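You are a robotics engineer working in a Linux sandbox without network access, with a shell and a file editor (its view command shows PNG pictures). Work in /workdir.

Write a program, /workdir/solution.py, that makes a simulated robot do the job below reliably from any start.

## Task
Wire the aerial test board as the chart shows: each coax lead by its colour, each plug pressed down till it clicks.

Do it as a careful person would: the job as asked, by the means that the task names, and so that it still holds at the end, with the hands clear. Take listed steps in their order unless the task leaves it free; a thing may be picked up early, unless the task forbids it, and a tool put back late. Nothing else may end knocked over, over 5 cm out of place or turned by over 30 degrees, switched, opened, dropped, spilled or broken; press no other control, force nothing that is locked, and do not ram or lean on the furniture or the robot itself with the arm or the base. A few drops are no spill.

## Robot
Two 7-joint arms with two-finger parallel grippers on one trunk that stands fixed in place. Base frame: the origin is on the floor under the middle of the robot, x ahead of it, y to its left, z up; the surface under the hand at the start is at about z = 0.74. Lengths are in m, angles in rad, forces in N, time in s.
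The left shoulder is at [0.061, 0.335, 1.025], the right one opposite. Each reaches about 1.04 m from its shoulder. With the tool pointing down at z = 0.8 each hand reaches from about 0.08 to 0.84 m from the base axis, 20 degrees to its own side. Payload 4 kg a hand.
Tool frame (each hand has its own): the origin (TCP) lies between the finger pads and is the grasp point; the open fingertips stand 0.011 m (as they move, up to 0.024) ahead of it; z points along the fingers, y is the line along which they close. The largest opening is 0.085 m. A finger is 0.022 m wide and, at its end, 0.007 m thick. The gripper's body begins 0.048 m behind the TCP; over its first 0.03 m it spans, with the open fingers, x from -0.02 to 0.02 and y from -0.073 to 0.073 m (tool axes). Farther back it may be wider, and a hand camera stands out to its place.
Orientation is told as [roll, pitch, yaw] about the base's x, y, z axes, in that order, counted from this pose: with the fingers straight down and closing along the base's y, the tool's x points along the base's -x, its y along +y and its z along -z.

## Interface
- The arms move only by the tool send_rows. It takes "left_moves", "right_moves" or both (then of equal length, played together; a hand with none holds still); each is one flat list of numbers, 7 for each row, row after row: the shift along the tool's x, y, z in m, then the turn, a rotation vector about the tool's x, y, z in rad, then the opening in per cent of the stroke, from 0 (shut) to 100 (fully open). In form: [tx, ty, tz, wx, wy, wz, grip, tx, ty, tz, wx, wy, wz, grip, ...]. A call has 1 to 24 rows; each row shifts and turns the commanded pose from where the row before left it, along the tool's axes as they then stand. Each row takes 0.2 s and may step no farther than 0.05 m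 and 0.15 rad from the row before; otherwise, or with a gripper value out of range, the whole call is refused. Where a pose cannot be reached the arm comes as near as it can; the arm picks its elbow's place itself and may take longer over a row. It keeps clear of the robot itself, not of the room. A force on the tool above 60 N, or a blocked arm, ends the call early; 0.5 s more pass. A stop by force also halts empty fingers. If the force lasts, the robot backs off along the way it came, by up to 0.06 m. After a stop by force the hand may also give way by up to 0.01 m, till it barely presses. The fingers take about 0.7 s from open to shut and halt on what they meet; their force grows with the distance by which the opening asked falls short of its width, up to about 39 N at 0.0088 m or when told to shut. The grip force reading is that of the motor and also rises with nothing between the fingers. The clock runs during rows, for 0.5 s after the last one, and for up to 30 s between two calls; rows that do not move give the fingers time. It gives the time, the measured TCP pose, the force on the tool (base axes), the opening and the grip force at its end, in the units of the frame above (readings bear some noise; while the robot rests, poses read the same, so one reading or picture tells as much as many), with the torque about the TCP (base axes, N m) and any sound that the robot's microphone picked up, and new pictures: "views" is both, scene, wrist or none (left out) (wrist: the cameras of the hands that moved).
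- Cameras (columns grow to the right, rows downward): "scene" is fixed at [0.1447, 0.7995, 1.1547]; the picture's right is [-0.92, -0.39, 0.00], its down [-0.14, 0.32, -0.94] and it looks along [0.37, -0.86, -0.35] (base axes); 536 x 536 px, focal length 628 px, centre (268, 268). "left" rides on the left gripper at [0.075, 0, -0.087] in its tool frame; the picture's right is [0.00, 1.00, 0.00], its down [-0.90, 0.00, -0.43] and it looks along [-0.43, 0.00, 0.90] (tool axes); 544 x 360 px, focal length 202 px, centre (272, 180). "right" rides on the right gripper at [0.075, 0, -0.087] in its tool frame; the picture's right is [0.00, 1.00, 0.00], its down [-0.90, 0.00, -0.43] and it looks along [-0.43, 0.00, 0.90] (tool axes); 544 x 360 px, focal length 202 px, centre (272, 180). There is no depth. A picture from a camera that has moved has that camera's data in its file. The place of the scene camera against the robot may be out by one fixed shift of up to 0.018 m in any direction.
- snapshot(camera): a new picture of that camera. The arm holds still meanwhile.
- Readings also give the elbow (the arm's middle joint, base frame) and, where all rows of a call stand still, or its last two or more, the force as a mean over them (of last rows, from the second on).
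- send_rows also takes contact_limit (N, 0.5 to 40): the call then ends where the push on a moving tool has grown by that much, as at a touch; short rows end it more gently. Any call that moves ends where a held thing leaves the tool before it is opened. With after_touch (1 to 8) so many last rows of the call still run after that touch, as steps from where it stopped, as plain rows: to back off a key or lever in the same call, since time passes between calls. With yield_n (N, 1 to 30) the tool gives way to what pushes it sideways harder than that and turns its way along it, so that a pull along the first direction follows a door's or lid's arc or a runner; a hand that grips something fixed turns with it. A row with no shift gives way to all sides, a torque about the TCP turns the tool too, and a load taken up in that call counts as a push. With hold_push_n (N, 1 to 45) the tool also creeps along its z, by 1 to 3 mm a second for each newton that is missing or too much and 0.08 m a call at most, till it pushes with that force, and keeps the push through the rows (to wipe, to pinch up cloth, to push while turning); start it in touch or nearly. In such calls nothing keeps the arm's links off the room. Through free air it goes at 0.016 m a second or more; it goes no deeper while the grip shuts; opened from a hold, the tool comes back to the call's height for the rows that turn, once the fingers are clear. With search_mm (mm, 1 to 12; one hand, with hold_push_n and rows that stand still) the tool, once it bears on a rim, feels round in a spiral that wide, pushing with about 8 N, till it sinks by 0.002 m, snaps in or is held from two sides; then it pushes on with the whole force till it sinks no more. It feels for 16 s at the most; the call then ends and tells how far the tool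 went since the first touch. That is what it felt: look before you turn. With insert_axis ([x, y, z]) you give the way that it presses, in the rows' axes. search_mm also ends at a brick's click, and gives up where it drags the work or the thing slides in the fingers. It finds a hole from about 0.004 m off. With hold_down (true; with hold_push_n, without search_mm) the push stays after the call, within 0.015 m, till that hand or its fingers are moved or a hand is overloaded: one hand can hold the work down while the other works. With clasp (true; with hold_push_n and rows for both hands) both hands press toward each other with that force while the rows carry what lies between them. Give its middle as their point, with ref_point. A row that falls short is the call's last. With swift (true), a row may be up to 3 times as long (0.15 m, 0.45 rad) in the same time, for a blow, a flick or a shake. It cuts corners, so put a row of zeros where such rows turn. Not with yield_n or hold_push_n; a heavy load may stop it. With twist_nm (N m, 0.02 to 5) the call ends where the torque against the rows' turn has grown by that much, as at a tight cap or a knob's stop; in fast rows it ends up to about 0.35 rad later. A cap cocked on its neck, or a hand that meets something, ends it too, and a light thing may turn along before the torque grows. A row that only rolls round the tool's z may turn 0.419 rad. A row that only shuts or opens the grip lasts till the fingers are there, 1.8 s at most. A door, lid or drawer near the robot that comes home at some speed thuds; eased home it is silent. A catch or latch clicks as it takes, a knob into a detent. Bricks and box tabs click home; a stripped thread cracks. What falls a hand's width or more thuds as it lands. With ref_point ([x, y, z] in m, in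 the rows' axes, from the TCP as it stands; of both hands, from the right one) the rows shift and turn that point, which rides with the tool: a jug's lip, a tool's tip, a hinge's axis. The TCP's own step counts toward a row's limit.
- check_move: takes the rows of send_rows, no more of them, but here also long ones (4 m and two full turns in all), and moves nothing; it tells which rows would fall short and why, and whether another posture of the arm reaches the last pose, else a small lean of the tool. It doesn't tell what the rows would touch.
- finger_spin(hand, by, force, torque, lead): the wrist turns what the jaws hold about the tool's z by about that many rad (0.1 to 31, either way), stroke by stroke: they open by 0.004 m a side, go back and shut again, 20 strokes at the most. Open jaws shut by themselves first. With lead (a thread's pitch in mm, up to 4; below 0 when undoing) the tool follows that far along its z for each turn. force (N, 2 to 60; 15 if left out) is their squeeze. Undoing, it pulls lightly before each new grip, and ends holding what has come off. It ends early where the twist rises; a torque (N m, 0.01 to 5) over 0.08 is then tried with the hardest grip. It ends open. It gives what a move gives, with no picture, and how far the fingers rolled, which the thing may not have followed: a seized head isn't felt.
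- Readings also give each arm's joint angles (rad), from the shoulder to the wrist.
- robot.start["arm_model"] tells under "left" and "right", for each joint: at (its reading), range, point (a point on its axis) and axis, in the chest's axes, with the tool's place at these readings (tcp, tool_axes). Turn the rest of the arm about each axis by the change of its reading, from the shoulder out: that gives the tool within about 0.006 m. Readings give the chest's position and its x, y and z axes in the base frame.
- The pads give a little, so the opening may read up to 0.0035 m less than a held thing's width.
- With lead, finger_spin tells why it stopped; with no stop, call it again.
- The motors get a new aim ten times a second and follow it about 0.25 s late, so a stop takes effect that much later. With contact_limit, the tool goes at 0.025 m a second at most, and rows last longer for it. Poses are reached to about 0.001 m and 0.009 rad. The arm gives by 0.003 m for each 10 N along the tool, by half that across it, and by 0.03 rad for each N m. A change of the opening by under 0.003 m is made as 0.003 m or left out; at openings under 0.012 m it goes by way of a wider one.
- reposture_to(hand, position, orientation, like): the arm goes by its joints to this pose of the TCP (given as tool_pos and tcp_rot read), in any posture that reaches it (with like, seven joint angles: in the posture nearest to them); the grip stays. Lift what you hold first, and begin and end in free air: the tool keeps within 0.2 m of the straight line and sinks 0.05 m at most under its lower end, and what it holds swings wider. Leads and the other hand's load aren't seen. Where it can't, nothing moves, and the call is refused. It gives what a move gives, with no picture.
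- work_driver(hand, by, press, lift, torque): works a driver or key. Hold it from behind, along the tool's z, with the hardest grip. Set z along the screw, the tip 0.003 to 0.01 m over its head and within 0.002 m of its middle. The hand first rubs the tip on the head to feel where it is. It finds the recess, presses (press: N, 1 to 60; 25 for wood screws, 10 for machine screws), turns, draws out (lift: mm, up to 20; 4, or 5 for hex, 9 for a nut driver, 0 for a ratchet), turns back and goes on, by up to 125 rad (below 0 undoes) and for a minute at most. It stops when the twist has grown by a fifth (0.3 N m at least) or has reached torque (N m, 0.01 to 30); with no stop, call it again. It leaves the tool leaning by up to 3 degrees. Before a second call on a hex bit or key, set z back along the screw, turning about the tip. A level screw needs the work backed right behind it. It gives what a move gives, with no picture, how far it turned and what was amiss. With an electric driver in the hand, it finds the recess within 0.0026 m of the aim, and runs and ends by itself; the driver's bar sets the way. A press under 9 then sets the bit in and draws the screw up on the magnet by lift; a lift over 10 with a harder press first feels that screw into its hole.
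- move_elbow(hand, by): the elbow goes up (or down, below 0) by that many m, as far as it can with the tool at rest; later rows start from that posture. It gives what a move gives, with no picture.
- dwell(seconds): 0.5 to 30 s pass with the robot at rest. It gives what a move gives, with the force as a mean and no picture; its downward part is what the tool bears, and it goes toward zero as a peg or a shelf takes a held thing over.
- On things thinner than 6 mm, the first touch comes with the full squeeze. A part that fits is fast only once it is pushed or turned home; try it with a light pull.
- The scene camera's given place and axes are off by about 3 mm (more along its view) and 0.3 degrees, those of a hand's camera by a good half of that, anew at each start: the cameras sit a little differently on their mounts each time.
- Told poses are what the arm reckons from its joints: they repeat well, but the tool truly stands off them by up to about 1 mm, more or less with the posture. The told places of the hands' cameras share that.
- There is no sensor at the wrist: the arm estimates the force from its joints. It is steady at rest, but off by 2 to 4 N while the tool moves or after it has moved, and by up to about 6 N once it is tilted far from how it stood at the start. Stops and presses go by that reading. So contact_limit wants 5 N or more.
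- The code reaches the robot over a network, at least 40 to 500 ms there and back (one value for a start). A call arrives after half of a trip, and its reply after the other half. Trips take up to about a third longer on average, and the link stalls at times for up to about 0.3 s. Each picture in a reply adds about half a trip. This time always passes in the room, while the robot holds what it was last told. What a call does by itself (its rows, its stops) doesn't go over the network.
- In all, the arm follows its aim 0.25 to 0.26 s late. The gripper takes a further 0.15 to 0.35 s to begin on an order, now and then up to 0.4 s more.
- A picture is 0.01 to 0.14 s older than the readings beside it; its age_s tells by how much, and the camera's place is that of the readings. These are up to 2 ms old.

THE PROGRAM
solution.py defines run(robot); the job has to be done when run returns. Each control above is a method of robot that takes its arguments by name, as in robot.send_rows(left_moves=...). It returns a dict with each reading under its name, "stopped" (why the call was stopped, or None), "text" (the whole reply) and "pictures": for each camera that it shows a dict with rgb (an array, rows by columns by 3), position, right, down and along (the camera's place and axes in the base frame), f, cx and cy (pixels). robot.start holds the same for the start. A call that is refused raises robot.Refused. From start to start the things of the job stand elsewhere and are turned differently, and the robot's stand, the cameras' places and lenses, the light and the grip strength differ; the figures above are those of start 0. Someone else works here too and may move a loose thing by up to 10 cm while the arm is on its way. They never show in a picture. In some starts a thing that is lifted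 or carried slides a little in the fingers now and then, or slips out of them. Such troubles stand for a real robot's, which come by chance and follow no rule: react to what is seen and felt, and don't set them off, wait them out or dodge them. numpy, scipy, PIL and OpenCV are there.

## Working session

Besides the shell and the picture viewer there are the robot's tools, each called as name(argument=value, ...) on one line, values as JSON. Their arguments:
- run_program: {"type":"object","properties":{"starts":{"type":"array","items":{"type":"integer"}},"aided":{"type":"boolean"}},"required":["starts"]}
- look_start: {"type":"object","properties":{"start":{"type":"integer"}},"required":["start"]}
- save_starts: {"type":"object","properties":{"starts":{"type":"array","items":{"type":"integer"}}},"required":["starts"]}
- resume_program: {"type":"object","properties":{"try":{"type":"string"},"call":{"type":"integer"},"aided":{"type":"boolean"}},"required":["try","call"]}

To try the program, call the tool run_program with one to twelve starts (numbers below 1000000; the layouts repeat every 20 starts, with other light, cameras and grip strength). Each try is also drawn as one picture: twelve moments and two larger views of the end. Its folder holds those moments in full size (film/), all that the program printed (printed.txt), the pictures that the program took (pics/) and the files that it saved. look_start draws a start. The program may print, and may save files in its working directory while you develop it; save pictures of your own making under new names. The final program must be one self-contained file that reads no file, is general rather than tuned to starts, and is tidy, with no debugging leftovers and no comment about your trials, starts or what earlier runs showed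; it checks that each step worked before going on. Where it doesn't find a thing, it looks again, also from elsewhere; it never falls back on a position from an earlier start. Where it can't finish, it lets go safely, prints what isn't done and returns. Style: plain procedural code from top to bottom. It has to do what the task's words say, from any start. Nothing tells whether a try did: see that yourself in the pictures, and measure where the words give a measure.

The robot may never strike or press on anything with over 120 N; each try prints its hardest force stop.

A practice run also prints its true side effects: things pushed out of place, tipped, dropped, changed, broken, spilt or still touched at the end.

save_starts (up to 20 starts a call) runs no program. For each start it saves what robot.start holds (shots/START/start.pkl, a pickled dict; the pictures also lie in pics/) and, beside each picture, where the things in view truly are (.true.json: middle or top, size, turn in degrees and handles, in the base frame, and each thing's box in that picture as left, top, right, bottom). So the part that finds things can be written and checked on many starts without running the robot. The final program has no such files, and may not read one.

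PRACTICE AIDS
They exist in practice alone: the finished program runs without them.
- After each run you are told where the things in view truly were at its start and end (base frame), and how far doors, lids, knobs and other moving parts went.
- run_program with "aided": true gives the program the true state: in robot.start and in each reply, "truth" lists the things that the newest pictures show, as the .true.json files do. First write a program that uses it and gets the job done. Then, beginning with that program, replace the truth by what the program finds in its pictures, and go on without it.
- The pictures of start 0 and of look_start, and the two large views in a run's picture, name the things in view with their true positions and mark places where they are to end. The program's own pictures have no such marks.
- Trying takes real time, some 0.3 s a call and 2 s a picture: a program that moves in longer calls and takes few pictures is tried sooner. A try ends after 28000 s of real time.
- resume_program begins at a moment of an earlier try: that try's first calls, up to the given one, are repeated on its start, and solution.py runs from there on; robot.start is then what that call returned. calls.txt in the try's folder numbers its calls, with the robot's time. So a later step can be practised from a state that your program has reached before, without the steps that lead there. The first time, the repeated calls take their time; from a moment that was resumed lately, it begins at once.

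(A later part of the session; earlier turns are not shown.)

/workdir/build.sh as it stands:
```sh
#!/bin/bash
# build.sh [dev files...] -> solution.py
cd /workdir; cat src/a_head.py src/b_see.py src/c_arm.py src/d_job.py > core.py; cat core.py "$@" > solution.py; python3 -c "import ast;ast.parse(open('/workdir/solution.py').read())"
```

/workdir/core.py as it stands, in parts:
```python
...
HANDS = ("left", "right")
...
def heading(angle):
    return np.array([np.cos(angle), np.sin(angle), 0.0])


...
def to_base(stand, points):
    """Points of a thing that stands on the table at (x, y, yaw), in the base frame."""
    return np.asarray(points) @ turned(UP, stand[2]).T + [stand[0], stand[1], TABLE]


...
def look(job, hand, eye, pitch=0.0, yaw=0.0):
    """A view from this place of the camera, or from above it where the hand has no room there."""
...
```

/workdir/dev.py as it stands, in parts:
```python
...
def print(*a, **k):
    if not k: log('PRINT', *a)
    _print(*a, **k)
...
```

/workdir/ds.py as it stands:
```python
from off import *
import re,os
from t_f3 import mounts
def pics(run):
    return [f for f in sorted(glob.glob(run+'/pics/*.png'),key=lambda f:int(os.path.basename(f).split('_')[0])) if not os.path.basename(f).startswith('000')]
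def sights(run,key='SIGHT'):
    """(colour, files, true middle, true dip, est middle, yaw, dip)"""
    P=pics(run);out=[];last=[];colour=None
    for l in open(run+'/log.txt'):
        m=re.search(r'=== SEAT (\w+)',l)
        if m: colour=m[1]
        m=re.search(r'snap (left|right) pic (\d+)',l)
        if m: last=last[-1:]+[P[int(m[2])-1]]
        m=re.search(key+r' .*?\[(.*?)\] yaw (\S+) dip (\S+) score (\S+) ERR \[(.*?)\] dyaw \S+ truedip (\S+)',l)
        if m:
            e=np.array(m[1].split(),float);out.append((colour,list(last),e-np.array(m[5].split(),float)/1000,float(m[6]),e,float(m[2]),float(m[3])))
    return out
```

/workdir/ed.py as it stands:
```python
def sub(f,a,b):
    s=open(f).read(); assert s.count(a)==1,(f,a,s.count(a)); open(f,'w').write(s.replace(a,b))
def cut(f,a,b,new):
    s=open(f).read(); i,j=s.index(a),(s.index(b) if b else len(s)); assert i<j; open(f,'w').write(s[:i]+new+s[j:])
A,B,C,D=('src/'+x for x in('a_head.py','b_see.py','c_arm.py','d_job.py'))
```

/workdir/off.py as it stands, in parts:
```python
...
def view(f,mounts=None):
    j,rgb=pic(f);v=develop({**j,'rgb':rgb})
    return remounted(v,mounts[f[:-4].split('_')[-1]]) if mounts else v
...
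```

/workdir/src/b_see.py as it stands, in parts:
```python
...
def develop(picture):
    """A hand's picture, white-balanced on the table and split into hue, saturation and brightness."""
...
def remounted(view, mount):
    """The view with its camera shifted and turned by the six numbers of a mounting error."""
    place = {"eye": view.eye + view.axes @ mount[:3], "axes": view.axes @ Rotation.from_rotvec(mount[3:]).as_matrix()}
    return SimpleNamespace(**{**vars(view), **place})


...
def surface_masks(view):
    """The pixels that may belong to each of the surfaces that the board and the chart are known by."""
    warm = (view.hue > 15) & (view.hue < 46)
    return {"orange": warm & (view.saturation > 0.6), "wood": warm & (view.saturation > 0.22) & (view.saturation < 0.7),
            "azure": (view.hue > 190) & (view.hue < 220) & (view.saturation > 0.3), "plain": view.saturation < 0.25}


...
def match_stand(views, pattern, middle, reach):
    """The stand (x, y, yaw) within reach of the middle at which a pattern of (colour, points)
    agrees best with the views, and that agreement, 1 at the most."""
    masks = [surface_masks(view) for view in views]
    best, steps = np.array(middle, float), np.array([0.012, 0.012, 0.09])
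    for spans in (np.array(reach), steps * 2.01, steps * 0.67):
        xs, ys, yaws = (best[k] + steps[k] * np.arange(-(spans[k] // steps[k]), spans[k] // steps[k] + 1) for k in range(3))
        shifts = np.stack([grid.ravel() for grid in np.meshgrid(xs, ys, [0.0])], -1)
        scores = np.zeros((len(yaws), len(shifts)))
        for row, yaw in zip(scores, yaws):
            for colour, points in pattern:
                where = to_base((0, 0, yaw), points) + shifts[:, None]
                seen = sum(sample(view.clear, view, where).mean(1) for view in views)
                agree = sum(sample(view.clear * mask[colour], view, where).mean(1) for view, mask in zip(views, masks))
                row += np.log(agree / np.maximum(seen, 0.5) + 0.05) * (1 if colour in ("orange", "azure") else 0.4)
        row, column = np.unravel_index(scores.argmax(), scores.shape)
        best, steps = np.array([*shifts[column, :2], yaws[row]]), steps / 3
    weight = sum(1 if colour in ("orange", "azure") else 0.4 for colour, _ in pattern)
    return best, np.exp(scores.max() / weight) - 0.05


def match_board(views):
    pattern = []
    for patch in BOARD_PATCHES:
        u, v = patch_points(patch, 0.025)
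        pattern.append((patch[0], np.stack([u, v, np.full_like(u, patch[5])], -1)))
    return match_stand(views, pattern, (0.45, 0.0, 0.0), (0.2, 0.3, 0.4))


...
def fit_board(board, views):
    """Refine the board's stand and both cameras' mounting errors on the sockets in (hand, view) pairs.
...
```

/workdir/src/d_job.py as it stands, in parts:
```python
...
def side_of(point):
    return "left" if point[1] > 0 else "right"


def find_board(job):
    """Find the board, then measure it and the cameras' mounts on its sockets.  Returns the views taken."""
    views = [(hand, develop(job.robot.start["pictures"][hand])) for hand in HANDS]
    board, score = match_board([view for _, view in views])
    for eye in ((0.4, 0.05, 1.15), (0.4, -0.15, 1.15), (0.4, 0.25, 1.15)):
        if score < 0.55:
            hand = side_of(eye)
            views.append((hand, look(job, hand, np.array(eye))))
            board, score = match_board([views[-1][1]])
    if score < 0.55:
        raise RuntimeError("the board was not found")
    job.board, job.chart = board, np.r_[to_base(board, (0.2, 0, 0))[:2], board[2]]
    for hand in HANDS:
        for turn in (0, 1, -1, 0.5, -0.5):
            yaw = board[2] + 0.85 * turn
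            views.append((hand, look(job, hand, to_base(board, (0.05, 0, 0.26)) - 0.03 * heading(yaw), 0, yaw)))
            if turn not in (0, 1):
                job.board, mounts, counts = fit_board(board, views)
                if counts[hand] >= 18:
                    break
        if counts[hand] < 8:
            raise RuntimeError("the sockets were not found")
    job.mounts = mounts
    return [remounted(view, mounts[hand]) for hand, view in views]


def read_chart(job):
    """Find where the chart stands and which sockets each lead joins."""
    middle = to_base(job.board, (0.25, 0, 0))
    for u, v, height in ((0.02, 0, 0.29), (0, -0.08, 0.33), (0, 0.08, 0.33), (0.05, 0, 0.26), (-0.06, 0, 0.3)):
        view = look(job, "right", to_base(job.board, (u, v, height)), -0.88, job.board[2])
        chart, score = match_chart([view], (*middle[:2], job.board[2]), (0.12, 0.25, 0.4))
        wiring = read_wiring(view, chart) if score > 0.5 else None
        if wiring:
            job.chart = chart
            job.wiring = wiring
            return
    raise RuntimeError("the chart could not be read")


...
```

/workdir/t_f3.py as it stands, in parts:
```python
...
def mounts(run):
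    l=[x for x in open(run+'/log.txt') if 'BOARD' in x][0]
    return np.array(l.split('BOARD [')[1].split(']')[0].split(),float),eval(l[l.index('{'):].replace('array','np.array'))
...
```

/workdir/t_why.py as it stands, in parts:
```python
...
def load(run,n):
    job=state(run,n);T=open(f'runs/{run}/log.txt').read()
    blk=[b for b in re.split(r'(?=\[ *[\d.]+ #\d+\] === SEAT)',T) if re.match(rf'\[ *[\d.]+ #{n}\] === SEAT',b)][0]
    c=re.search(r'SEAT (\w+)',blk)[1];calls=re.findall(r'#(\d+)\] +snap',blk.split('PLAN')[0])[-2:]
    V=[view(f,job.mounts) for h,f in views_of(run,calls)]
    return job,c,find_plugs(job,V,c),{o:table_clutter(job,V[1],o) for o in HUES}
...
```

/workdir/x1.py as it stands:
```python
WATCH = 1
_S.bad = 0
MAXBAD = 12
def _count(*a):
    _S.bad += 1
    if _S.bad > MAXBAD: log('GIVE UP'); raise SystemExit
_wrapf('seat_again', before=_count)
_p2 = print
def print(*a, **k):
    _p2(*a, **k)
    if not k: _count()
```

```bash
cd /workdir && cat off.py | head -40; cat > t_b.py <<'EOF'
from t_y import *
import sys
run=sys.argv[1]
def raw(f):
    j=json.load(open(f[:-4]+'.json')); return j
V=[view(f'runs/{run}/pics/000_{h}.png',{h:np.zeros(6) for h in HANDS}) for h in HANDS]
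print(match_board(V),[match_board([v]) for v in V])
rows=[]
for v in V:
    m=surface_masks(v); rows.append(np.hstack([np.dstack([m['azure'],m['wood'],m['orange']])*255,np.dstack([m['plain']]*3)*255]))
cv2.imwrite('v/v.png',np.vstack(rows).astype(np.uint8))
EOF
python3 t_b.py 036_start75
```

```text
from core import *
import core,json,pickle,time,sys,glob
np.set_printoptions(precision=4,suppress=True,linewidth=170)
W={'red': ['amplifier OUT', 'splitter IN'], 'yellow': ['earth block IN', 'source OUT'], 'green': ['amplifier IN', 'earth block OUT'], 'blue': ['splitter OUT 1','meter A'], 'purple': ['splitter OUT 2','meter B']}
def pic(f):
    j=json.load(open(f[:-4]+'.json'));return j,cv2.imread(f)[...,::-1]
def view(f,mounts=None):
    j,rgb=pic(f);v=develop({**j,'rgb':rgb})
    return remounted(v,mounts[f[:-4].split('_')[-1]]) if mounts else v
def fmt(p): return f'{p.middle} yaw {np.degrees(np.arctan2(p.axis[1], p.axis[0])):.0f} dip {-np.degrees(np.arcsin(p.axis[2])):.0f} score {p.score:.2f}'
(array([ 0.393, -0.055,  0.25 ]), np.float64(0.6111006742172996)) [(array([ 0.399, -0.057,  0.31 ]), np.float64(0.5748071978643797)), (array([ 0.401, -0.075,  0.3  ]), np.float64(0.5952780152559792))]
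```

View /workdir/v/v.png

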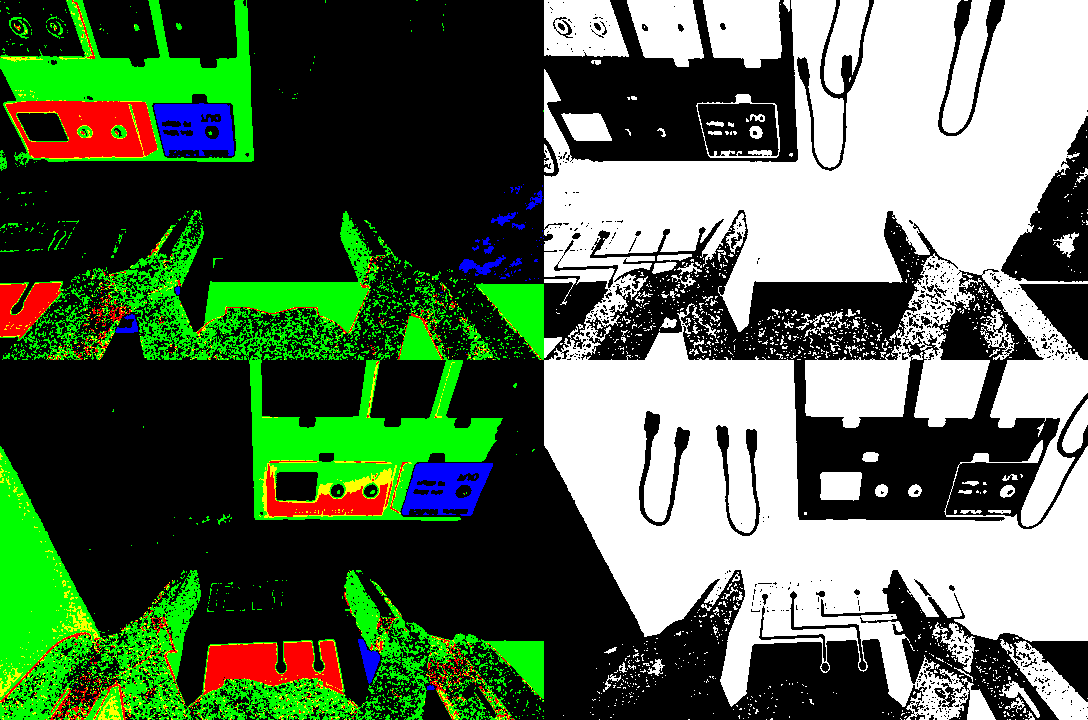

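```bash
cd /workdir && cat > e3.py <<'EOF'
from ed import *
sub(B,'''                row += np.log(agree / np.maximum(seen, 0.5) + 0.05) * (1 if colour in ("orange", "azure") else 0.4)
''','''                agree += 0.4 * (0.5 - seen).clip(0)  # what is out of view speaks neither for nor against
                row += np.log(agree / np.maximum(seen, 0.5) + 0.05) * (1 if colour in ("orange", "azure") else 0.4)
''')
cut(D,'def find_board(','def read_chart(','''def measure_board(job, views):
    """Measure the roughly known board, and the cameras' mounts, on its sockets.  Returns whether they fit.

    The (hand, view) pairs taken on the way are added to the views."""
    for hand in HANDS:
        for turn in (0, 1, -1, 0.5, -0.5):
            yaw = job.board[2] + 0.85 * turn
            views.append((hand, look(job, hand, to_base(job.board, (0.05, 0, 0.26)) - 0.03 * heading(yaw), 0, yaw)))
            if (hand, turn) == ("left", 0):
                job.board = match_board([views[-1][1]])[0]
            if turn not in (0, 1):
                job.board, mounts, counts = fit_board(job.board, views)
                if counts[hand] >= 18:
                    break
        if counts[hand] < 8:
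            return False
    job.mounts = mounts
    return True


def find_board(job):
    """Find the board in the first pictures, or else from other places.  Returns the views taken."""
    views = [(hand, develop(job.robot.start["pictures"][hand])) for hand in HANDS]
    for eye in (None, (0.3, 0.05, 1.2), (0.35, -0.15, 1.15), (0.35, 0.25, 1.15)):
        if eye:
            views = [(side_of(eye), look(job, side_of(eye), np.array(eye)))]
        board, score = match_board([view for _, view in views])
        if score > 0.55:
            job.board, job.chart = board, np.r_[to_base(board, (0.2, 0, 0))[:2], board[2]]
            if measure_board(job, views):
                return [remounted(view, job.mounts[hand]) for hand, view in views]
    raise RuntimeError("the board was not found")


''')
EOF
python3 e3.py && ./build.sh && cat > t_b2.py <<'EOF'
from t_y import *
Z={h:np.zeros(6) for h in HANDS}
for run in sorted(glob.glob('runs/03[36]_start*')+glob.glob('runs/02[79]_start*')):
    L=open(run+'/log.txt').read(); m=re.search(r'BOARD \[(.*?)\]',L)
    t=np.array(m[1].split(),float) if m else np.array([.37,-.035,0])
    V=[view(f'{run}/pics/000_{h}.png',Z) for h in HANDS]
    b,s=match_board(V); b2,s2=match_board([view(pics(run)[0],Z)])
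    print(run[5:],(b-t)*[1000,1000,57],'%.2f'%s,(b2-t)*[1000,1000,57],'%.2f'%s2,flush=True)
EOF
python3 t_b2.py
```

```text
027_start0 [ 1.967 -1.267 -0.604] 0.95 [-0.7    1.4   -0.034] 0.91
027_start1 [-3.867 -0.4    0.53 ] 0.76 [-1.2    2.267 -0.61 ] 0.91
027_start13 [ 0.967 -1.833  0.051] 0.96 [-0.367  2.167  0.051] 0.91
027_start6 [-3.9    0.633 -0.61 ] 0.95 [-2.567  0.633 -0.61 ] 0.91
027_start8 [-2.467  1.7   -0.547] 0.84 [-1.133 -2.3    0.023] 0.89
027_start9 [ 1.433 -3.567  1.009] 0.84 [ 1.433  1.767 -0.131] 0.91
029_start23 [ 0.767  2.1   -0.046] 0.90 [ 2.1    2.1   -0.046] 0.91
029_start24 [-0.033  2.467 -0.08 ] 0.81 [ 1.3    2.467 -0.65 ] 0.91
029_start25 [-0.533 -1.967 -0.718] 0.92 [ 3.467  0.7   -0.148] 0.90
029_start27 [-1.067 -1.4   -0.599] 0.94 [ 1.6    1.267 -0.599] 0.91
029_start30 [-1.667 -0.033 -0.023] 0.94 [ 2.333  1.3   -0.593] 0.91
029_start31 [ 0.133  1.267 -0.074] 0.95 [ 1.467  2.6   -0.644] 0.91
029_start32 [ 3.333 -2.267 -0.695] 0.94 [ 0.667  0.4   -0.695] 0.90
029_start34 [-1.033 -0.867 -0.638] 0.90 [0.3   0.467 0.502] 0.86
029_start35 [-1.767  4.233 -0.029] 0.90 [-0.433  0.233 -0.029] 0.91
029_start37 [-0.333  1.4   -0.433] 0.95 [ 1.     1.4   -1.003] 0.91
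029_start38 [ 2.967  0.067 -0.148] 0.95 [ 2.967  1.4   -0.718] 0.91
029_start39 [0.633 1.8   0.473] 0.90 [ 0.633  1.8   -0.097] 0.91
033_start40 [-0.1   -1.767 -0.011] 0.97 [-0.1   -1.767 -0.011] 0.91
033_start41 [-0.233  0.433  0.08 ] 0.93 [ 1.1  -0.9   0.08] 0.91
033_start42 [ 2.     0.633 -0.211] 0.90 [-0.667  0.633 -0.211] 0.91
033_start43 [-3.133  1.133 -0.713] 0.95 [-1.8    1.133 -0.713] 0.91
033_start45 [1.233 0.6   0.536] 0.93 [-0.1    1.933 -0.034] 0.91
033_start46 [ 2.067 -0.3   -0.091] 0.96 [0.733 2.367 0.479] 0.91
033_start48 [-0.233  1.5   -0.16 ] 0.88 [ 1.1   1.5  -0.73] 0.90
033_start49 [ 3.067 -3.367 -0.068] 0.80 [ 3.067 -0.7   -0.638] 0.91
033_start50 [-1.233  0.067 -0.633] 0.94 [ 0.1    0.067 -0.063] 0.91
033_start53 [-0.667  6.167 -0.091] 0.88 [-0.667  2.167 -0.091] 0.88
033_start54 [-1.433  3.133 -1.037] 0.93 [ 1.233  1.8   -0.467] 0.85
033_start56 [-0.4   -1.267 -0.046] 0.93 [ 0.933  2.733 -0.616] 0.90
036_start57 [-1.267 -0.967 -0.616] 0.98 [-1.267 -2.3   -0.616] 0.91
036_start58 [-1.633 -1.767 -0.433] 0.90 [-0.3    3.567  0.137] 0.91
036_start59 [0.367 0.467 0.006] 0.97 [-0.967  1.8    0.006] 0.92
036_start60 [ 0.6    3.867 -0.137] 0.91 [-2.067  3.867  0.433] 0.91
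036_start61 [ 1.8   -1.    -0.029] 0.96 [-0.867  0.333 -1.169] 0.92
036_start62 [-0.367 -0.9   -0.12 ] 0.88 [-3.033  1.767  0.45 ] 0.92
036_start64 [-2.667  3.1   -0.581] 0.86 [-1.333  3.1   -0.581] 0.91
036_start67 [-1.7 -0.8  0. ] 0.93 [ 2.3   3.2  -0.57] 0.90
036_start71 [-2.1   -0.7   -0.627] 0.90 [ 0.567  3.3   -0.057] 0.91
036_start72 [-0.767  1.2   -1.163] 0.95 [-0.767 -0.133 -0.593] 0.91
036_start73 [-1.7    0.033 -0.724] 0.89 [-1.7    1.367 -0.724] 0.83
036_start75 [0.    1.667 0.57 ] 0.72 [ 1.333  0.333 -0.57 ] 0.90
```

```bash
cd /workdir && sed -i 's/^MAXBAD = 12/MAXBAD = 16/' x1.py && ./build.sh dev.py x1.py && echo ok
```

```text
ok
```

run_program(starts=[75,78,80,82,87,91,93,63,65,66,68,69], aided=true)

```text
start 75: the program ran to its end; ended at 1524 s after 774 calls; force stops 0; side effects: none; picture: runs/037_start75/film.png
truly, at the start (base frame, m): yellow coax lead middle [0.387, 0.226, 0.743]; yellow coax plug middle [0.295, 0.268, 0.747], turned -102.0 degrees; yellow coax plug middle [0.285, 0.225, 0.747], turned -102.0 degrees; green coax lead middle [0.512, 0.206, 0.743]; green coax plug middle [0.411, 0.23, 0.747], turned -89.0 degrees; green coax plug middle [0.415, 0.165, 0.747], turned -79.0 degrees; red coax lead middle [0.446, 0.416, 0.743]; red coax plug middle [0.345, 0.428, 0.747], turned -84.0 degrees; red coax plug middle [0.349, 0.385, 0.747], turned -84.0 degrees; blue coax lead middle [0.507, -0.463, 0.743]; blue coax plug middle [0.429, -0.397, 0.747], turned -118.0 degrees; blue coax plug middle [0.409, -0.436, 0.747], turned -118.0 degrees; purple coax lead middle [0.528, -0.322, 0.743]; purple coax plug middle [0.431, -0.29, 0.747], turned -96.0 degrees; purple coax plug middle [0.427, -0.334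, 0.747], turned -96.0 degrees; wiring chart middle [0.719, -0.116, 0.873], turned -87.0 degrees
truly, at the end (base frame, m): yellow coax lead middle [0.442, 0.023, 0.876]; yellow coax plug middle [0.37, 0.01, 0.79], turned -87.0 degrees; yellow coax plug middle [0.5, 0.095, 0.812], turned -59.0 degrees; green coax lead middle [0.386, 0.038, 0.87]; green coax plug middle [0.37, -0.036, 0.79], turned -124.0 degrees; green coax plug middle [0.37, 0.114, 0.798], turned -73.0 degrees; red coax lead middle [0.398, -0.013, 0.868]; red coax plug middle [0.37, -0.093, 0.794], turned -138.0 degrees; red coax plug middle [0.37, 0.068, 0.798], turned -74.0 degrees; blue coax lead middle [0.448, -0.113, 0.871]; blue coax plug middle [0.37, -0.139, 0.794], turned -131.0 degrees; blue coax plug middle [0.5, -0.043, 0.812], turned -178.0 degrees; purple coax lead middle [0.445, -0.154, 0.822]; purple coax plug middle [0.499, -0.092, 0.813], turned 24.0 degrees; purple coax plug middle [0.37, -0.185, 0.794], turned -165.0 degrees
purple lead: the plug slipped out of the fingers
purple lead: the plug in meter B did not click
purple lead: the right arm was stopped: stopped (right hand): the held thing left the tool; the commanded pose is now the measured one
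blue lead: the plug no longer lies where it was seen
blue lead: something was in the fingers' way
blue lead: something was in the fingers' way
purple lead: the plug was not gripped cleanly
done: all leads are wired as the chart shows, and every plug has clicked

start 78: the program ran to its end; ended at 897 s after 452 calls; force stops 0; side effects: none; picture: runs/037_start78/film.png
truly, at the start (base frame, m): yellow coax lead middle [0.356, 0.222, 0.743]; yellow coax plug middle [0.28, 0.289, 0.747], turned -119.0 degrees; yellow coax plug middle [0.259, 0.25, 0.747], turned -119.0 degrees; green coax lead middle [0.369, 0.131, 0.743]; green coax plug middle [0.286, 0.18, 0.747], turned -120.0 degrees; green coax plug middle [0.265, 0.142, 0.747], turned -120.0 degrees; red coax lead middle [0.448, 0.328, 0.743]; red coax plug middle [0.353, 0.366, 0.747], turned -99.0 degrees; red coax plug middle [0.346, 0.323, 0.747], turned -99.0 degrees; blue coax lead middle [0.532, -0.436, 0.743]; blue coax plug middle [0.44, -0.393, 0.747], turned -103.0 degrees; blue coax plug middle [0.43, -0.436, 0.747], turned -103.0 degrees; purple coax lead middle [0.412, -0.354, 0.743]; purple coax plug middle [0.317, -0.321, 0.747], turned -99.0 degrees; purple coax plug middle [0.31, -0.364, 0.747], turned -99.0 degrees; wiring chart middle [0.733, 0.03, 0.873], turned -85.0 degrees
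truly, at the end (base frame, m): yellow coax lead middle [0.453, -0.034, 0.865]; yellow coax plug middle [0.5, 0.045, 0.812], turned 115.0 degrees; yellow coax plug middle [0.37, -0.039, 0.79], turned -74.0 degrees; green coax lead middle [0.379, -0.03, 0.861]; green coax plug middle [0.37, 0.064, 0.798], turned 134.0 degrees; green coax plug middle [0.369, -0.086, 0.79], turned -48.0 degrees; red coax lead middle [0.4, -0.061, 0.864]; red coax plug middle [0.37, -0.143, 0.794], turned -128.0 degrees; red coax plug middle [0.37, 0.018, 0.798], turned -73.0 degrees; blue coax lead middle [0.443, -0.157, 0.878]; blue coax plug middle [0.37, -0.189, 0.794], turned -134.0 degrees; blue coax plug middle [0.5, -0.093, 0.812], turned -138.0 degrees; purple coax lead middle [0.419, -0.163, 0.866]; purple coax plug middle [0.37, -0.235, 0.794], turned -149.0 degrees; purple coax plug middle [0.5, -0.143, 0.812], turned 56.0 degrees
yellow lead: the plug in source OUT did not click
done: all leads are wired as the chart shows, and every plug has clicked

start 80: the program ran to its end; ended at 927 s after 474 calls; force stops 0; side effects: none; picture: runs/037_start80/film.png
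truly, at the start (base frame, m): yellow coax lead middle [0.466, 0.191, 0.743]; yellow coax plug middle [0.365, 0.203, 0.747], turned -84.0 degrees; yellow coax plug middle [0.369, 0.16, 0.747], turned -84.0 degrees; green coax lead middle [0.573, 0.23, 0.743]; green coax plug middle [0.478, 0.194, 0.747], turned -57.0 degrees; green coax plug middle [0.502, 0.157, 0.747], turned -57.0 degrees; red coax lead middle [0.609, 0.338, 0.743]; red coax plug middle [0.527, 0.399, 0.747], turned -114.0 degrees; red coax plug middle [0.51, 0.358, 0.747], turned -114.0 degrees; blue coax lead middle [0.525, -0.473, 0.743]; blue coax plug middle [0.427, -0.446, 0.747], turned -93.0 degrees; blue coax plug middle [0.425, -0.49, 0.747], turned -93.0 degrees; purple coax lead middle [0.454, -0.272, 0.75]; purple coax plug middle [0.354, -0.245, 0.747], turned -65.0 degrees; purple coax plug middle [0.372, -0.285, 0.747], turned -65.0 degrees; wiring chart middle [0.78, -0.071, 0.873], turned -91.0 degrees
truly, at the end (base frame, m): yellow coax lead middle [0.54, -0.027, 0.874]; yellow coax plug middle [0.47, -0.04, 0.79], turned -86.0 degrees; yellow coax plug middle [0.6, 0.045, 0.812], turned -87.0 degrees; green coax lead middle [0.491, -0.017, 0.861]; green coax plug middle [0.47, 0.064, 0.798], turned -123.0 degrees; green coax plug middle [0.47, -0.087, 0.79], turned 75.0 degrees; red coax lead middle [0.497, -0.063, 0.868]; red coax plug middle [0.47, -0.143, 0.794], turned -123.0 degrees; red coax plug middle [0.47, 0.017, 0.798], turned -74.0 degrees; blue coax lead middle [0.541, -0.162, 0.88]; blue coax plug middle [0.47, -0.189, 0.794], turned -138.0 degrees; blue coax plug middle [0.6, -0.093, 0.812], turned -146.0 degrees; purple coax lead middle [0.532, -0.193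, 0.875]; purple coax plug middle [0.47, -0.235, 0.794], turned -134.0 degrees; purple coax plug middle [0.6, -0.143, 0.812], turned -141.0 degrees
yellow lead: the left arm was stopped: stopped (left hand): the held thing left the tool; the commanded pose is now the measured one
green lead: the plug in amplifier IN did not click
done: all leads are wired as the chart shows, and every plug has clicked

start 82: the program ran to its end; ended at 788 s after 404 calls; force stops 0; side effects: none; picture: runs/037_start82/film.png
truly, at the start (base frame, m): yellow coax lead middle [0.408, 0.193, 0.743]; yellow coax plug middle [0.308, 0.212, 0.747], turned -88.0 degrees; yellow coax plug middle [0.309, 0.168, 0.747], turned -88.0 degrees; green coax lead middle [0.609, 0.228, 0.743]; green coax plug middle [0.523, 0.264, 0.747], turned -91.0 degrees; green coax plug middle [0.523, 0.22, 0.747], turned -91.0 degrees; red coax lead middle [0.453, 0.438, 0.743]; red coax plug middle [0.351, 0.444, 0.747], turned -80.0 degrees; red coax plug middle [0.359, 0.4, 0.747], turned -80.0 degrees; blue coax lead middle [0.511, -0.38, 0.743]; blue coax plug middle [0.409, -0.385, 0.747], turned -74.0 degrees; blue coax plug middle [0.421, -0.428, 0.747], turned -74.0 degrees; purple coax lead middle [0.445, -0.296, 0.743]; purple coax plug middle [0.355, -0.251, 0.747], turned -104.0 degrees; purple coax plug middle [0.344, -0.293, 0.747], turned -104.0 degrees; wiring chart middle [0.765, 0.059, 0.873], turned -84.0 degrees
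truly, at the end (base frame, m): yellow coax lead middle [0.489, 0.024, 0.875]; yellow coax plug middle [0.42, 0.01, 0.79], turned -95.0 degrees; yellow coax plug middle [0.55, 0.095, 0.812], turned -78.0 degrees; green coax lead middle [0.438, 0.045, 0.861]; green coax plug middle [0.42, -0.036, 0.79], turned -119.0 degrees; green coax plug middle [0.42, 0.114, 0.798], turned -76.0 degrees; red coax lead middle [0.447, -0.012, 0.869]; red coax plug middle [0.42, -0.093, 0.794], turned -93.0 degrees; red coax plug middle [0.42, 0.068, 0.798], turned -64.0 degrees; blue coax lead middle [0.487, -0.099, 0.883]; blue coax plug middle [0.42, -0.139, 0.794], turned -132.0 degrees; blue coax plug middle [0.55, -0.043, 0.812], turned -144.0 degrees; purple coax lead middle [0.474, -0.117, 0.873]; purple coax plug middle [0.42, -0.185, 0.794], turned -131.0 degrees; purple coax plug middle [0.55, -0.093, 0.812], turned 82.0 degrees
blue lead: the plug slipped out of the fingers
done: all leads are wired as the chart shows, and every plug has clicked

start 87: the program ran to its end; ended at 1362 s after 716 calls; force stops 0; side effects: none; picture: runs/037_start87/film.png
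truly, at the start (base frame, m): yellow coax lead middle [0.706, 0.278, 0.743]; yellow coax plug middle [0.61, 0.313, 0.747], turned -98.0 degrees; yellow coax plug middle [0.604, 0.27, 0.747], turned -98.0 degrees; green coax lead middle [0.557, 0.182, 0.743]; green coax plug middle [0.479, 0.236, 0.747], turned -125.0 degrees; green coax plug middle [0.453, 0.2, 0.747], turned -125.0 degrees; red coax lead middle [0.508, 0.446, 0.743]; red coax plug middle [0.413, 0.407, 0.747], turned -55.0 degrees; red coax plug middle [0.438, 0.371, 0.747], turned -55.0 degrees; blue coax lead middle [0.623, -0.371, 0.743]; blue coax plug middle [0.524, -0.347, 0.747], turned -91.0 degrees; blue coax plug middle [0.523, -0.391, 0.747], turned -91.0 degrees; purple coax lead middle [0.568, -0.317, 0.745]; purple coax plug middle [0.489, -0.264, 0.747], turned -123.0 degrees; purple coax plug middle [0.465, -0.3, 0.747], turned -123.0 degrees; wiring chart middle [0.857, -0.101, 0.873], turned -95.0 degrees
truly, at the end (base frame, m): yellow coax lead middle [0.565, 0.093, 0.849]; yellow coax plug middle [0.52, 0.01, 0.79], turned -121.0 degrees; yellow coax plug middle [0.649, 0.095, 0.813], turned 16.0 degrees; green coax lead middle [0.522, 0.035, 0.877]; green coax plug middle [0.521, -0.036, 0.79], turned -45.0 degrees; green coax plug middle [0.521, 0.114, 0.798], turned -59.0 degrees; red coax lead middle [0.543, -0.012, 0.865]; red coax plug middle [0.52, -0.093, 0.794], turned -109.0 degrees; red coax plug middle [0.519, 0.068, 0.799], turned -76.0 degrees; blue coax lead middle [0.597, -0.111, 0.873]; blue coax plug middle [0.521, -0.139, 0.795], turned -121.0 degrees; blue coax plug middle [0.65, -0.042, 0.812], turned -141.0 degrees; purple coax lead middle [0.601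, -0.164, 0.863]; purple coax plug middle [0.52, -0.185, 0.794], turned -126.0 degrees; purple coax plug middle [0.65, -0.092, 0.812], turned -120.0 degrees
yellow lead: the left arm was stopped: stopped (left hand): the held thing left the tool; the commanded pose is now the measured one
green lead: the plug did not go into its socket
green lead: something was in the fingers' way
green lead: the plug no longer lies where it was seen
green lead: something was in the fingers' way
green lead: something was in the fingers' way
green lead: something was in the fingers' way
green lead: something was in the fingers' way
done: all leads are wired as the chart shows, and every plug has clicked

start 91: the program ran to its end; ended at 859 s after 384 calls; force stops 0; side effects: none; picture: runs/037_start91/film.png
truly, at the start (base frame, m): yellow coax lead middle [0.415, 0.275, 0.749]; yellow coax plug middle [0.323, 0.317, 0.747], turned -102.0 degrees; yellow coax plug middle [0.314, 0.274, 0.747], turned -102.0 degrees; green coax lead middle [0.558, 0.35, 0.743]; green coax plug middle [0.456, 0.353, 0.747], turned -79.0 degrees; green coax plug middle [0.465, 0.31, 0.747], turned -79.0 degrees; red coax lead middle [0.459, 0.419, 0.743]; red coax plug middle [0.357, 0.426, 0.747], turned -81.0 degrees; red coax plug middle [0.364, 0.382, 0.747], turned -81.0 degrees; blue coax lead middle [0.419, -0.232, 0.744]; blue coax plug middle [0.327, -0.21, 0.747], turned -90.0 degrees; blue coax plug middle [0.327, -0.254, 0.747], turned -90.0 degrees; purple coax lead middle [0.586, -0.252, 0.743]; purple coax plug middle [0.507, -0.188, 0.747], turned -117.0 degrees; purple coax plug middle [0.488, -0.227, 0.747], turned -117.0 degrees; wiring chart middle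 [0.757, 0.171, 0.873], turned -85.0 degrees
truly, at the end (base frame, m): yellow coax lead middle [0.487, 0.125, 0.874]; yellow coax plug middle [0.42, 0.11, 0.79], turned -65.0 degrees; yellow coax plug middle [0.55, 0.195, 0.812], turned -65.0 degrees; green coax lead middle [0.438, 0.136, 0.866]; green coax plug middle [0.421, 0.064, 0.79], turned -98.0 degrees; green coax plug middle [0.42, 0.214, 0.798], turned -166.0 degrees; red coax lead middle [0.447, 0.089, 0.869]; red coax plug middle [0.42, 0.007, 0.794], turned -130.0 degrees; red coax plug middle [0.42, 0.168, 0.798], turned -56.0 degrees; blue coax lead middle [0.502, 0.01, 0.877]; blue coax plug middle [0.42, -0.039, 0.794], turned -115.0 degrees; blue coax plug middle [0.55, 0.057, 0.812], turned 107.0 degrees; purple coax lead middle [0.482, -0.031, 0.889]; purple coax plug middle [0.42, -0.085, 0.794], turned -140.0 degrees; purple coax plug middle [0.55, 0.007, 0.812], turned 75.0 degrees
done: all leads are wired as the chart shows, and every plug has clicked

start 93: the program ran to its end; ended at 977 s after 484 calls; force stops 0; side effects: none; picture: runs/037_start93/film.png
truly, at the start (base frame, m): yellow coax lead middle [0.399, 0.247, 0.743]; yellow coax plug middle [0.304, 0.283, 0.747], turned -98.0 degrees; yellow coax plug middle [0.297, 0.24, 0.747], turned -98.0 degrees; green coax lead middle [0.371, 0.166, 0.744]; green coax plug middle [0.292, 0.152, 0.747], turned -97.0 degrees; green coax plug middle [0.287, 0.108, 0.747], turned -97.0 degrees; red coax lead middle [0.487, 0.288, 0.744]; red coax plug middle [0.385, 0.296, 0.747], turned -82.0 degrees; red coax plug middle [0.391, 0.252, 0.748], turned -81.0 degrees; blue coax lead middle [0.645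, -0.402, 0.743]; blue coax plug middle [0.553, -0.352, 0.747], turned -104.0 degrees; blue coax plug middle [0.541, -0.423, 0.747], turned -91.0 degrees; purple coax lead middle [0.52, -0.343, 0.743]; purple coax plug middle [0.451, -0.268, 0.747], turned -125.0 degrees; purple coax plug middle [0.426, -0.304, 0.747], turned -125.0 degrees; wiring chart middle [0.773, -0.084, 0.873], turned -81.0 degrees
truly, at the end (base frame, m): yellow coax lead middle [0.493, 0.022, 0.876]; yellow coax plug middle [0.42, 0.01, 0.79], turned -97.0 degrees; yellow coax plug middle [0.55, 0.095, 0.812], turned -65.0 degrees; green coax lead middle [0.404, 0.037, 0.879]; green coax plug middle [0.421, -0.036, 0.79], turned 66.0 degrees; green coax plug middle [0.42, 0.115, 0.799], turned -68.0 degrees; red coax lead middle [0.447, -0.012, 0.868]; red coax plug middle [0.42, -0.093, 0.794], turned -156.0 degrees; red coax plug middle [0.42, 0.068, 0.798], turned -76.0 degrees; blue coax lead middle [0.495, -0.106, 0.877]; blue coax plug middle [0.42, -0.139, 0.794], turned -117.0 degrees; blue coax plug middle [0.55, -0.042, 0.812], turned -170.0 degrees; purple coax lead middle [0.472, -0.113, 0.867]; purple coax plug middle [0.42, -0.185, 0.794], turned -128.0 degrees; purple coax plug middle [0.55, -0.093, 0.812], turned 79.0 degrees
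blue lead: something was in the fingers' way
blue lead: the plug no longer lies where it was seen
blue lead: something was in the fingers' way
red lead: something was in the fingers' way
green lead: the plug was not gripped cleanly
done: all leads are wired as the chart shows, and every plug has clicked

start 63: the program ran to its end; ended at 688 s after 382 calls; force stops 0; side effects: none; picture: runs/037_start63/film.png
truly, at the start (base frame, m): yellow coax lead middle [0.445, 0.36, 0.743]; yellow coax plug middle [0.343, 0.365, 0.747], turned -81.0 degrees; yellow coax plug middle [0.35, 0.322, 0.747], turned -81.0 degrees; green coax lead middle [0.539, 0.278, 0.743]; green coax plug middle [0.44, 0.256, 0.747], turned -65.0 degrees; green coax plug middle [0.459, 0.216, 0.747], turned -65.0 degrees; red coax lead middle [0.623, 0.415, 0.743]; red coax plug middle [0.525, 0.444, 0.747], turned -94.0 degrees; red coax plug middle [0.522, 0.401, 0.747], turned -94.0 degrees; blue coax lead middle [0.397, -0.302, 0.743]; blue coax plug middle [0.313, -0.24, 0.747], turned -106.0 degrees; blue coax plug middle [0.302, -0.283, 0.747], turned -106.0 degrees; purple coax lead middle [0.58, -0.327, 0.743]; purple coax plug middle [0.493, -0.274, 0.747], turned -109.0 degrees; purple coax plug middle [0.479, -0.316, 0.747], turned -109.0 degrees; wiring chart middle [0.784, 0.045, 0.873], turned -86.0 degrees
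truly, at the end (base frame, m): yellow coax lead middle [0.49, 0.025, 0.875]; yellow coax plug middle [0.42, 0.01, 0.79], turned -112.0 degrees; yellow coax plug middle [0.55, 0.095, 0.812], turned -58.0 degrees; green coax lead middle [0.434, 0.038, 0.871]; green coax plug middle [0.42, -0.036, 0.79], turned -100.0 degrees; green coax plug middle [0.419, 0.114, 0.798], turned -74.0 degrees; red coax lead middle [0.448, -0.012, 0.868]; red coax plug middle [0.42, -0.093, 0.794], turned -132.0 degrees; red coax plug middle [0.42, 0.068, 0.798], turned -74.0 degrees; blue coax lead middle [0.482, -0.099, 0.887]; blue coax plug middle [0.42, -0.139, 0.794], turned -135.0 degrees; blue coax plug middle [0.55, -0.043, 0.812], turned 171.0 degrees; purple coax lead middle [0.479, -0.123, 0.884]; purple coax plug middle [0.42, -0.185, 0.794], turned -133.0 degrees; purple coax plug middle [0.551, -0.093, 0.812], turned 68.0 degrees
done: all leads are wired as the chart shows, and every plug has clicked

start 65: the program ran to its end; ended at 876 s after 482 calls; force stops 0; side effects: none; picture: runs/037_start65/film.png
truly, at the start (base frame, m): yellow coax lead middle [0.45, 0.307, 0.743]; yellow coax plug middle [0.35, 0.324, 0.747], turned -87.0 degrees; yellow coax plug middle [0.352, 0.28, 0.747], turned -87.0 degrees; green coax lead middle [0.435, 0.225, 0.743]; green coax plug middle [0.335, 0.235, 0.747], turned -87.0 degrees; green coax plug middle [0.337, 0.191, 0.747], turned -87.0 degrees; red coax lead middle [0.487, 0.403, 0.743]; red coax plug middle [0.386, 0.419, 0.747], turned -86.0 degrees; red coax plug middle [0.389, 0.375, 0.747], turned -86.0 degrees; blue coax lead middle [0.457, -0.303, 0.743]; blue coax plug middle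 [0.356, -0.287, 0.747], turned -60.0 degrees; blue coax plug middle [0.378, -0.325, 0.747], turned -60.0 degrees; purple coax lead middle [0.6, -0.24, 0.743]; purple coax plug middle [0.498, -0.241, 0.747], turned -77.0 degrees; purple coax plug middle [0.508, -0.283, 0.747], turned -77.0 degrees
truly, at the end (base frame, m): yellow coax lead middle [0.54, 0.074, 0.875]; yellow coax plug middle [0.47, 0.06, 0.79], turned -105.0 degrees; yellow coax plug middle [0.6, 0.145, 0.812], turned -61.0 degrees; green coax lead middle [0.485, 0.088, 0.87]; green coax plug middle [0.469, 0.014, 0.79], turned -115.0 degrees; green coax plug middle [0.47, 0.164, 0.798], turned -79.0 degrees; red coax lead middle [0.497, 0.038, 0.868]; red coax plug middle [0.47, -0.043, 0.794], turned -128.0 degrees; red coax plug middle [0.47, 0.118, 0.798], turned -76.0 degrees; blue coax lead middle [0.533, -0.041, 0.881]; blue coax plug middle [0.47, -0.089, 0.794], turned -134.0 degrees; blue coax plug middle [0.6, 0.007, 0.812], turned -161.0 degrees; purple coax lead middle [0.527, -0.065, 0.879]; purple coax plug middle [0.47, -0.135, 0.794], turned -120.0 degrees; purple coax plug middle [0.6, -0.043, 0.812], turned 35.0 degrees
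blue lead: the plug slipped out of the fingers
blue lead: the right arm was stopped: stopped (right hand): the held thing left the tool; the commanded pose is now the measured one
blue lead: something was in the fingers' way
blue lead: something was in the fingers' way
green lead: the plug slipped out of the fingers
done: all leads are wired as the chart shows, and every plug has clicked

start 66: the program ran to its end; ended at 853 s after 412 calls; force stops 0; side effects: none; picture: runs/037_start66/film.png
truly, at the start (base frame, m): yellow coax lead middle [0.352, 0.382, 0.75]; yellow coax plug middle [0.263, 0.35, 0.747], turned -70.0 degrees; yellow coax plug middle [0.278, 0.309, 0.747], turned -70.0 degrees; green coax lead middle [0.446, 0.291, 0.743]; green coax plug middle [0.373, 0.357, 0.747], turned -127.0 degrees; green coax plug middle [0.346, 0.322, 0.747], turned -127.0 degrees; red coax lead middle [0.36, 0.401, 0.743]; red coax plug middle [0.268, 0.444, 0.747], turned -102.0 degrees; red coax plug middle [0.259, 0.401, 0.747], turned -102.0 degrees; blue coax lead middle [0.483, -0.317, 0.743]; blue coax plug middle [0.386, -0.289, 0.747], turned -93.0 degrees; blue coax plug middle [0.38, -0.332, 0.747], turned -94.0 degrees; purple coax lead middle [0.568, -0.228, 0.743]; purple coax plug middle [0.475, -0.184, 0.747], turned -104.0 degrees; purple coax plug middle [0.468, -0.225, 0.747], turned -104.0 degrees; wiring chart middle [0.685, 0.183, 0.873], turned -82.0 degrees
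truly, at the end (base frame, m): yellow coax lead middle [0.435, 0.129, 0.879]; yellow coax plug middle [0.37, 0.11, 0.79], turned -23.0 degrees; yellow coax plug middle [0.5, 0.195, 0.812], turned -63.0 degrees; green coax lead middle [0.389, 0.127, 0.871]; green coax plug middle [0.37, 0.214, 0.798], turned 138.0 degrees; green coax plug middle [0.37, 0.064, 0.79], turned -58.0 degrees; red coax lead middle [0.394, 0.089, 0.87]; red coax plug middle [0.37, 0.007, 0.794], turned -140.0 degrees; red coax plug middle [0.37, 0.168, 0.798], turned -61.0 degrees; blue coax lead middle [0.438, 0.001, 0.882]; blue coax plug middle [0.37, -0.039, 0.794], turned -127.0 degrees; blue coax plug middle [0.5, 0.058, 0.812], turned -144.0 degrees; purple coax lead middle [0.421, -0.013, 0.868]; purple coax plug middle [0.37, -0.085, 0.794], turned -131.0 degrees; purple coax plug middle [0.5, 0.007, 0.812], turned 68.0 degrees
green lead: the left arm was stopped: stopped (left hand): the held thing left the tool; the commanded pose is now the measured one
done: all leads are wired as the chart shows, and every plug has clicked

start 68: the program ran to its end; ended at 1103 s after 538 calls; force stops 0; side effects: none; picture: runs/037_start68/film.png
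truly, at the start (base frame, m): yellow coax lead middle [0.467, 0.393, 0.743]; yellow coax plug middle [0.365, 0.386, 0.747], turned -74.0 degrees; yellow coax plug middle [0.378, 0.344, 0.747], turned -74.0 degrees; green coax lead middle [0.348, 0.232, 0.743]; green coax plug middle [0.246, 0.237, 0.747], turned -80.0 degrees; green coax plug middle [0.253, 0.194, 0.747], turned -80.0 degrees; red coax lead middle [0.518, 0.466, 0.743]; red coax plug middle [0.422, 0.503, 0.747], turned -98.0 degrees; red coax plug middle [0.416, 0.459, 0.747], turned -98.0 degrees; blue coax lead middle [0.351, -0.277, 0.743]; blue coax plug middle [0.254, -0.247, 0.747], turned -95.0 degrees; blue coax plug middle [0.25, -0.291, 0.747], turned -95.0 degrees; purple coax lead middle [0.444, -0.289, 0.744]; purple coax plug middle [0.355, -0.241, 0.747], turned -103.0 degrees; purple coax plug middle [0.342, -0.285, 0.748], turned -106.0 degrees; wiring chart middle [0.743, 0.142, 0.873], turned -92.0 degrees
truly, at the end (base frame, m): yellow coax lead middle [0.443, 0.091, 0.885]; yellow coax plug middle [0.5, 0.145, 0.812], turned -34.0 degrees; yellow coax plug middle [0.371, 0.059, 0.791], turned -30.0 degrees; green coax lead middle [0.382, 0.08, 0.882]; green coax plug middle [0.37, 0.164, 0.798], turned 136.0 degrees; green coax plug middle [0.37, 0.014, 0.79], turned -55.0 degrees; red coax lead middle [0.388, 0.038, 0.869]; red coax plug middle [0.37, -0.043, 0.794], turned -149.0 degrees; red coax plug middle [0.37, 0.118, 0.798], turned -58.0 degrees; blue coax lead middle [0.441, -0.054, 0.88]; blue coax plug middle [0.37, -0.089, 0.794], turned -125.0 degrees; blue coax plug middle [0.5, 0.008, 0.812], turned -140.0 degrees; purple coax lead middle [0.42, -0.064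, 0.867]; purple coax plug middle [0.37, -0.135, 0.794], turned -133.0 degrees; purple coax plug middle [0.5, -0.043, 0.812], turned 66.0 degrees
yellow lead: the plug did not go into its socket
done: all leads are wired as the chart shows, and every plug has clicked

start 69: the program ran to its end; ended at 831 s after 384 calls; force stops 0; side effects: none; picture: runs/037_start69/film.png
truly, at the start (base frame, m): yellow coax lead middle [0.34, 0.295, 0.745]; yellow coax plug middle [0.262, 0.359, 0.747], turned -118.0 degrees; yellow coax plug middle [0.245, 0.327, 0.747], turned -119.0 degrees; green coax lead middle [0.364, 0.24, 0.745]; green coax plug middle [0.269, 0.209, 0.747], turned -61.0 degrees; green coax plug middle [0.28, 0.183, 0.747], turned -66.0 degrees; red coax lead middle [0.412, 0.412, 0.743]; red coax plug middle [0.316, 0.447, 0.747], turned -97.0 degrees; red coax plug middle [0.311, 0.403, 0.747], turned -97.0 degrees; blue coax lead middle [0.336, -0.441, 0.743]; blue coax plug middle [0.266, -0.367, 0.747], turned -124.0 degrees; blue coax plug middle [0.241, -0.403, 0.747], turned -124.0 degrees; purple coax lead middle [0.474, -0.302, 0.743]; purple coax plug middle [0.376, -0.276, 0.747], turned -92.0 degrees; purple coax plug middle [0.374, -0.32, 0.747], turned -92.0 degrees; wiring chart middle [0.748, -0.083, 0.873], turned -83.0 degrees
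truly, at the end (base frame, m): yellow coax lead middle [0.441, 0.023, 0.874]; yellow coax plug middle [0.37, 0.01, 0.79], turned -90.0 degrees; yellow coax plug middle [0.5, 0.095, 0.812], turned -67.0 degrees; green coax lead middle [0.386, 0.038, 0.87]; green coax plug middle [0.37, -0.036, 0.79], turned -137.0 degrees; green coax plug middle [0.37, 0.114, 0.798], turned -74.0 degrees; red coax lead middle [0.398, -0.013, 0.867]; red coax plug middle [0.37, -0.093, 0.794], turned -123.0 degrees; red coax plug middle [0.37, 0.068, 0.798], turned -73.0 degrees; blue coax lead middle [0.435, -0.097, 0.882]; blue coax plug middle [0.37, -0.139, 0.794], turned -132.0 degrees; blue coax plug middle [0.5, -0.043, 0.812], turned -123.0 degrees; purple coax lead middle [0.426, -0.12, 0.874]; purple coax plug middle [0.37, -0.185, 0.794], turned -132.0 degrees; purple coax plug middle [0.501, -0.093, 0.812], turned 73.0 degrees
done: all leads are wired as the chart shows, and every plug has clicked
```

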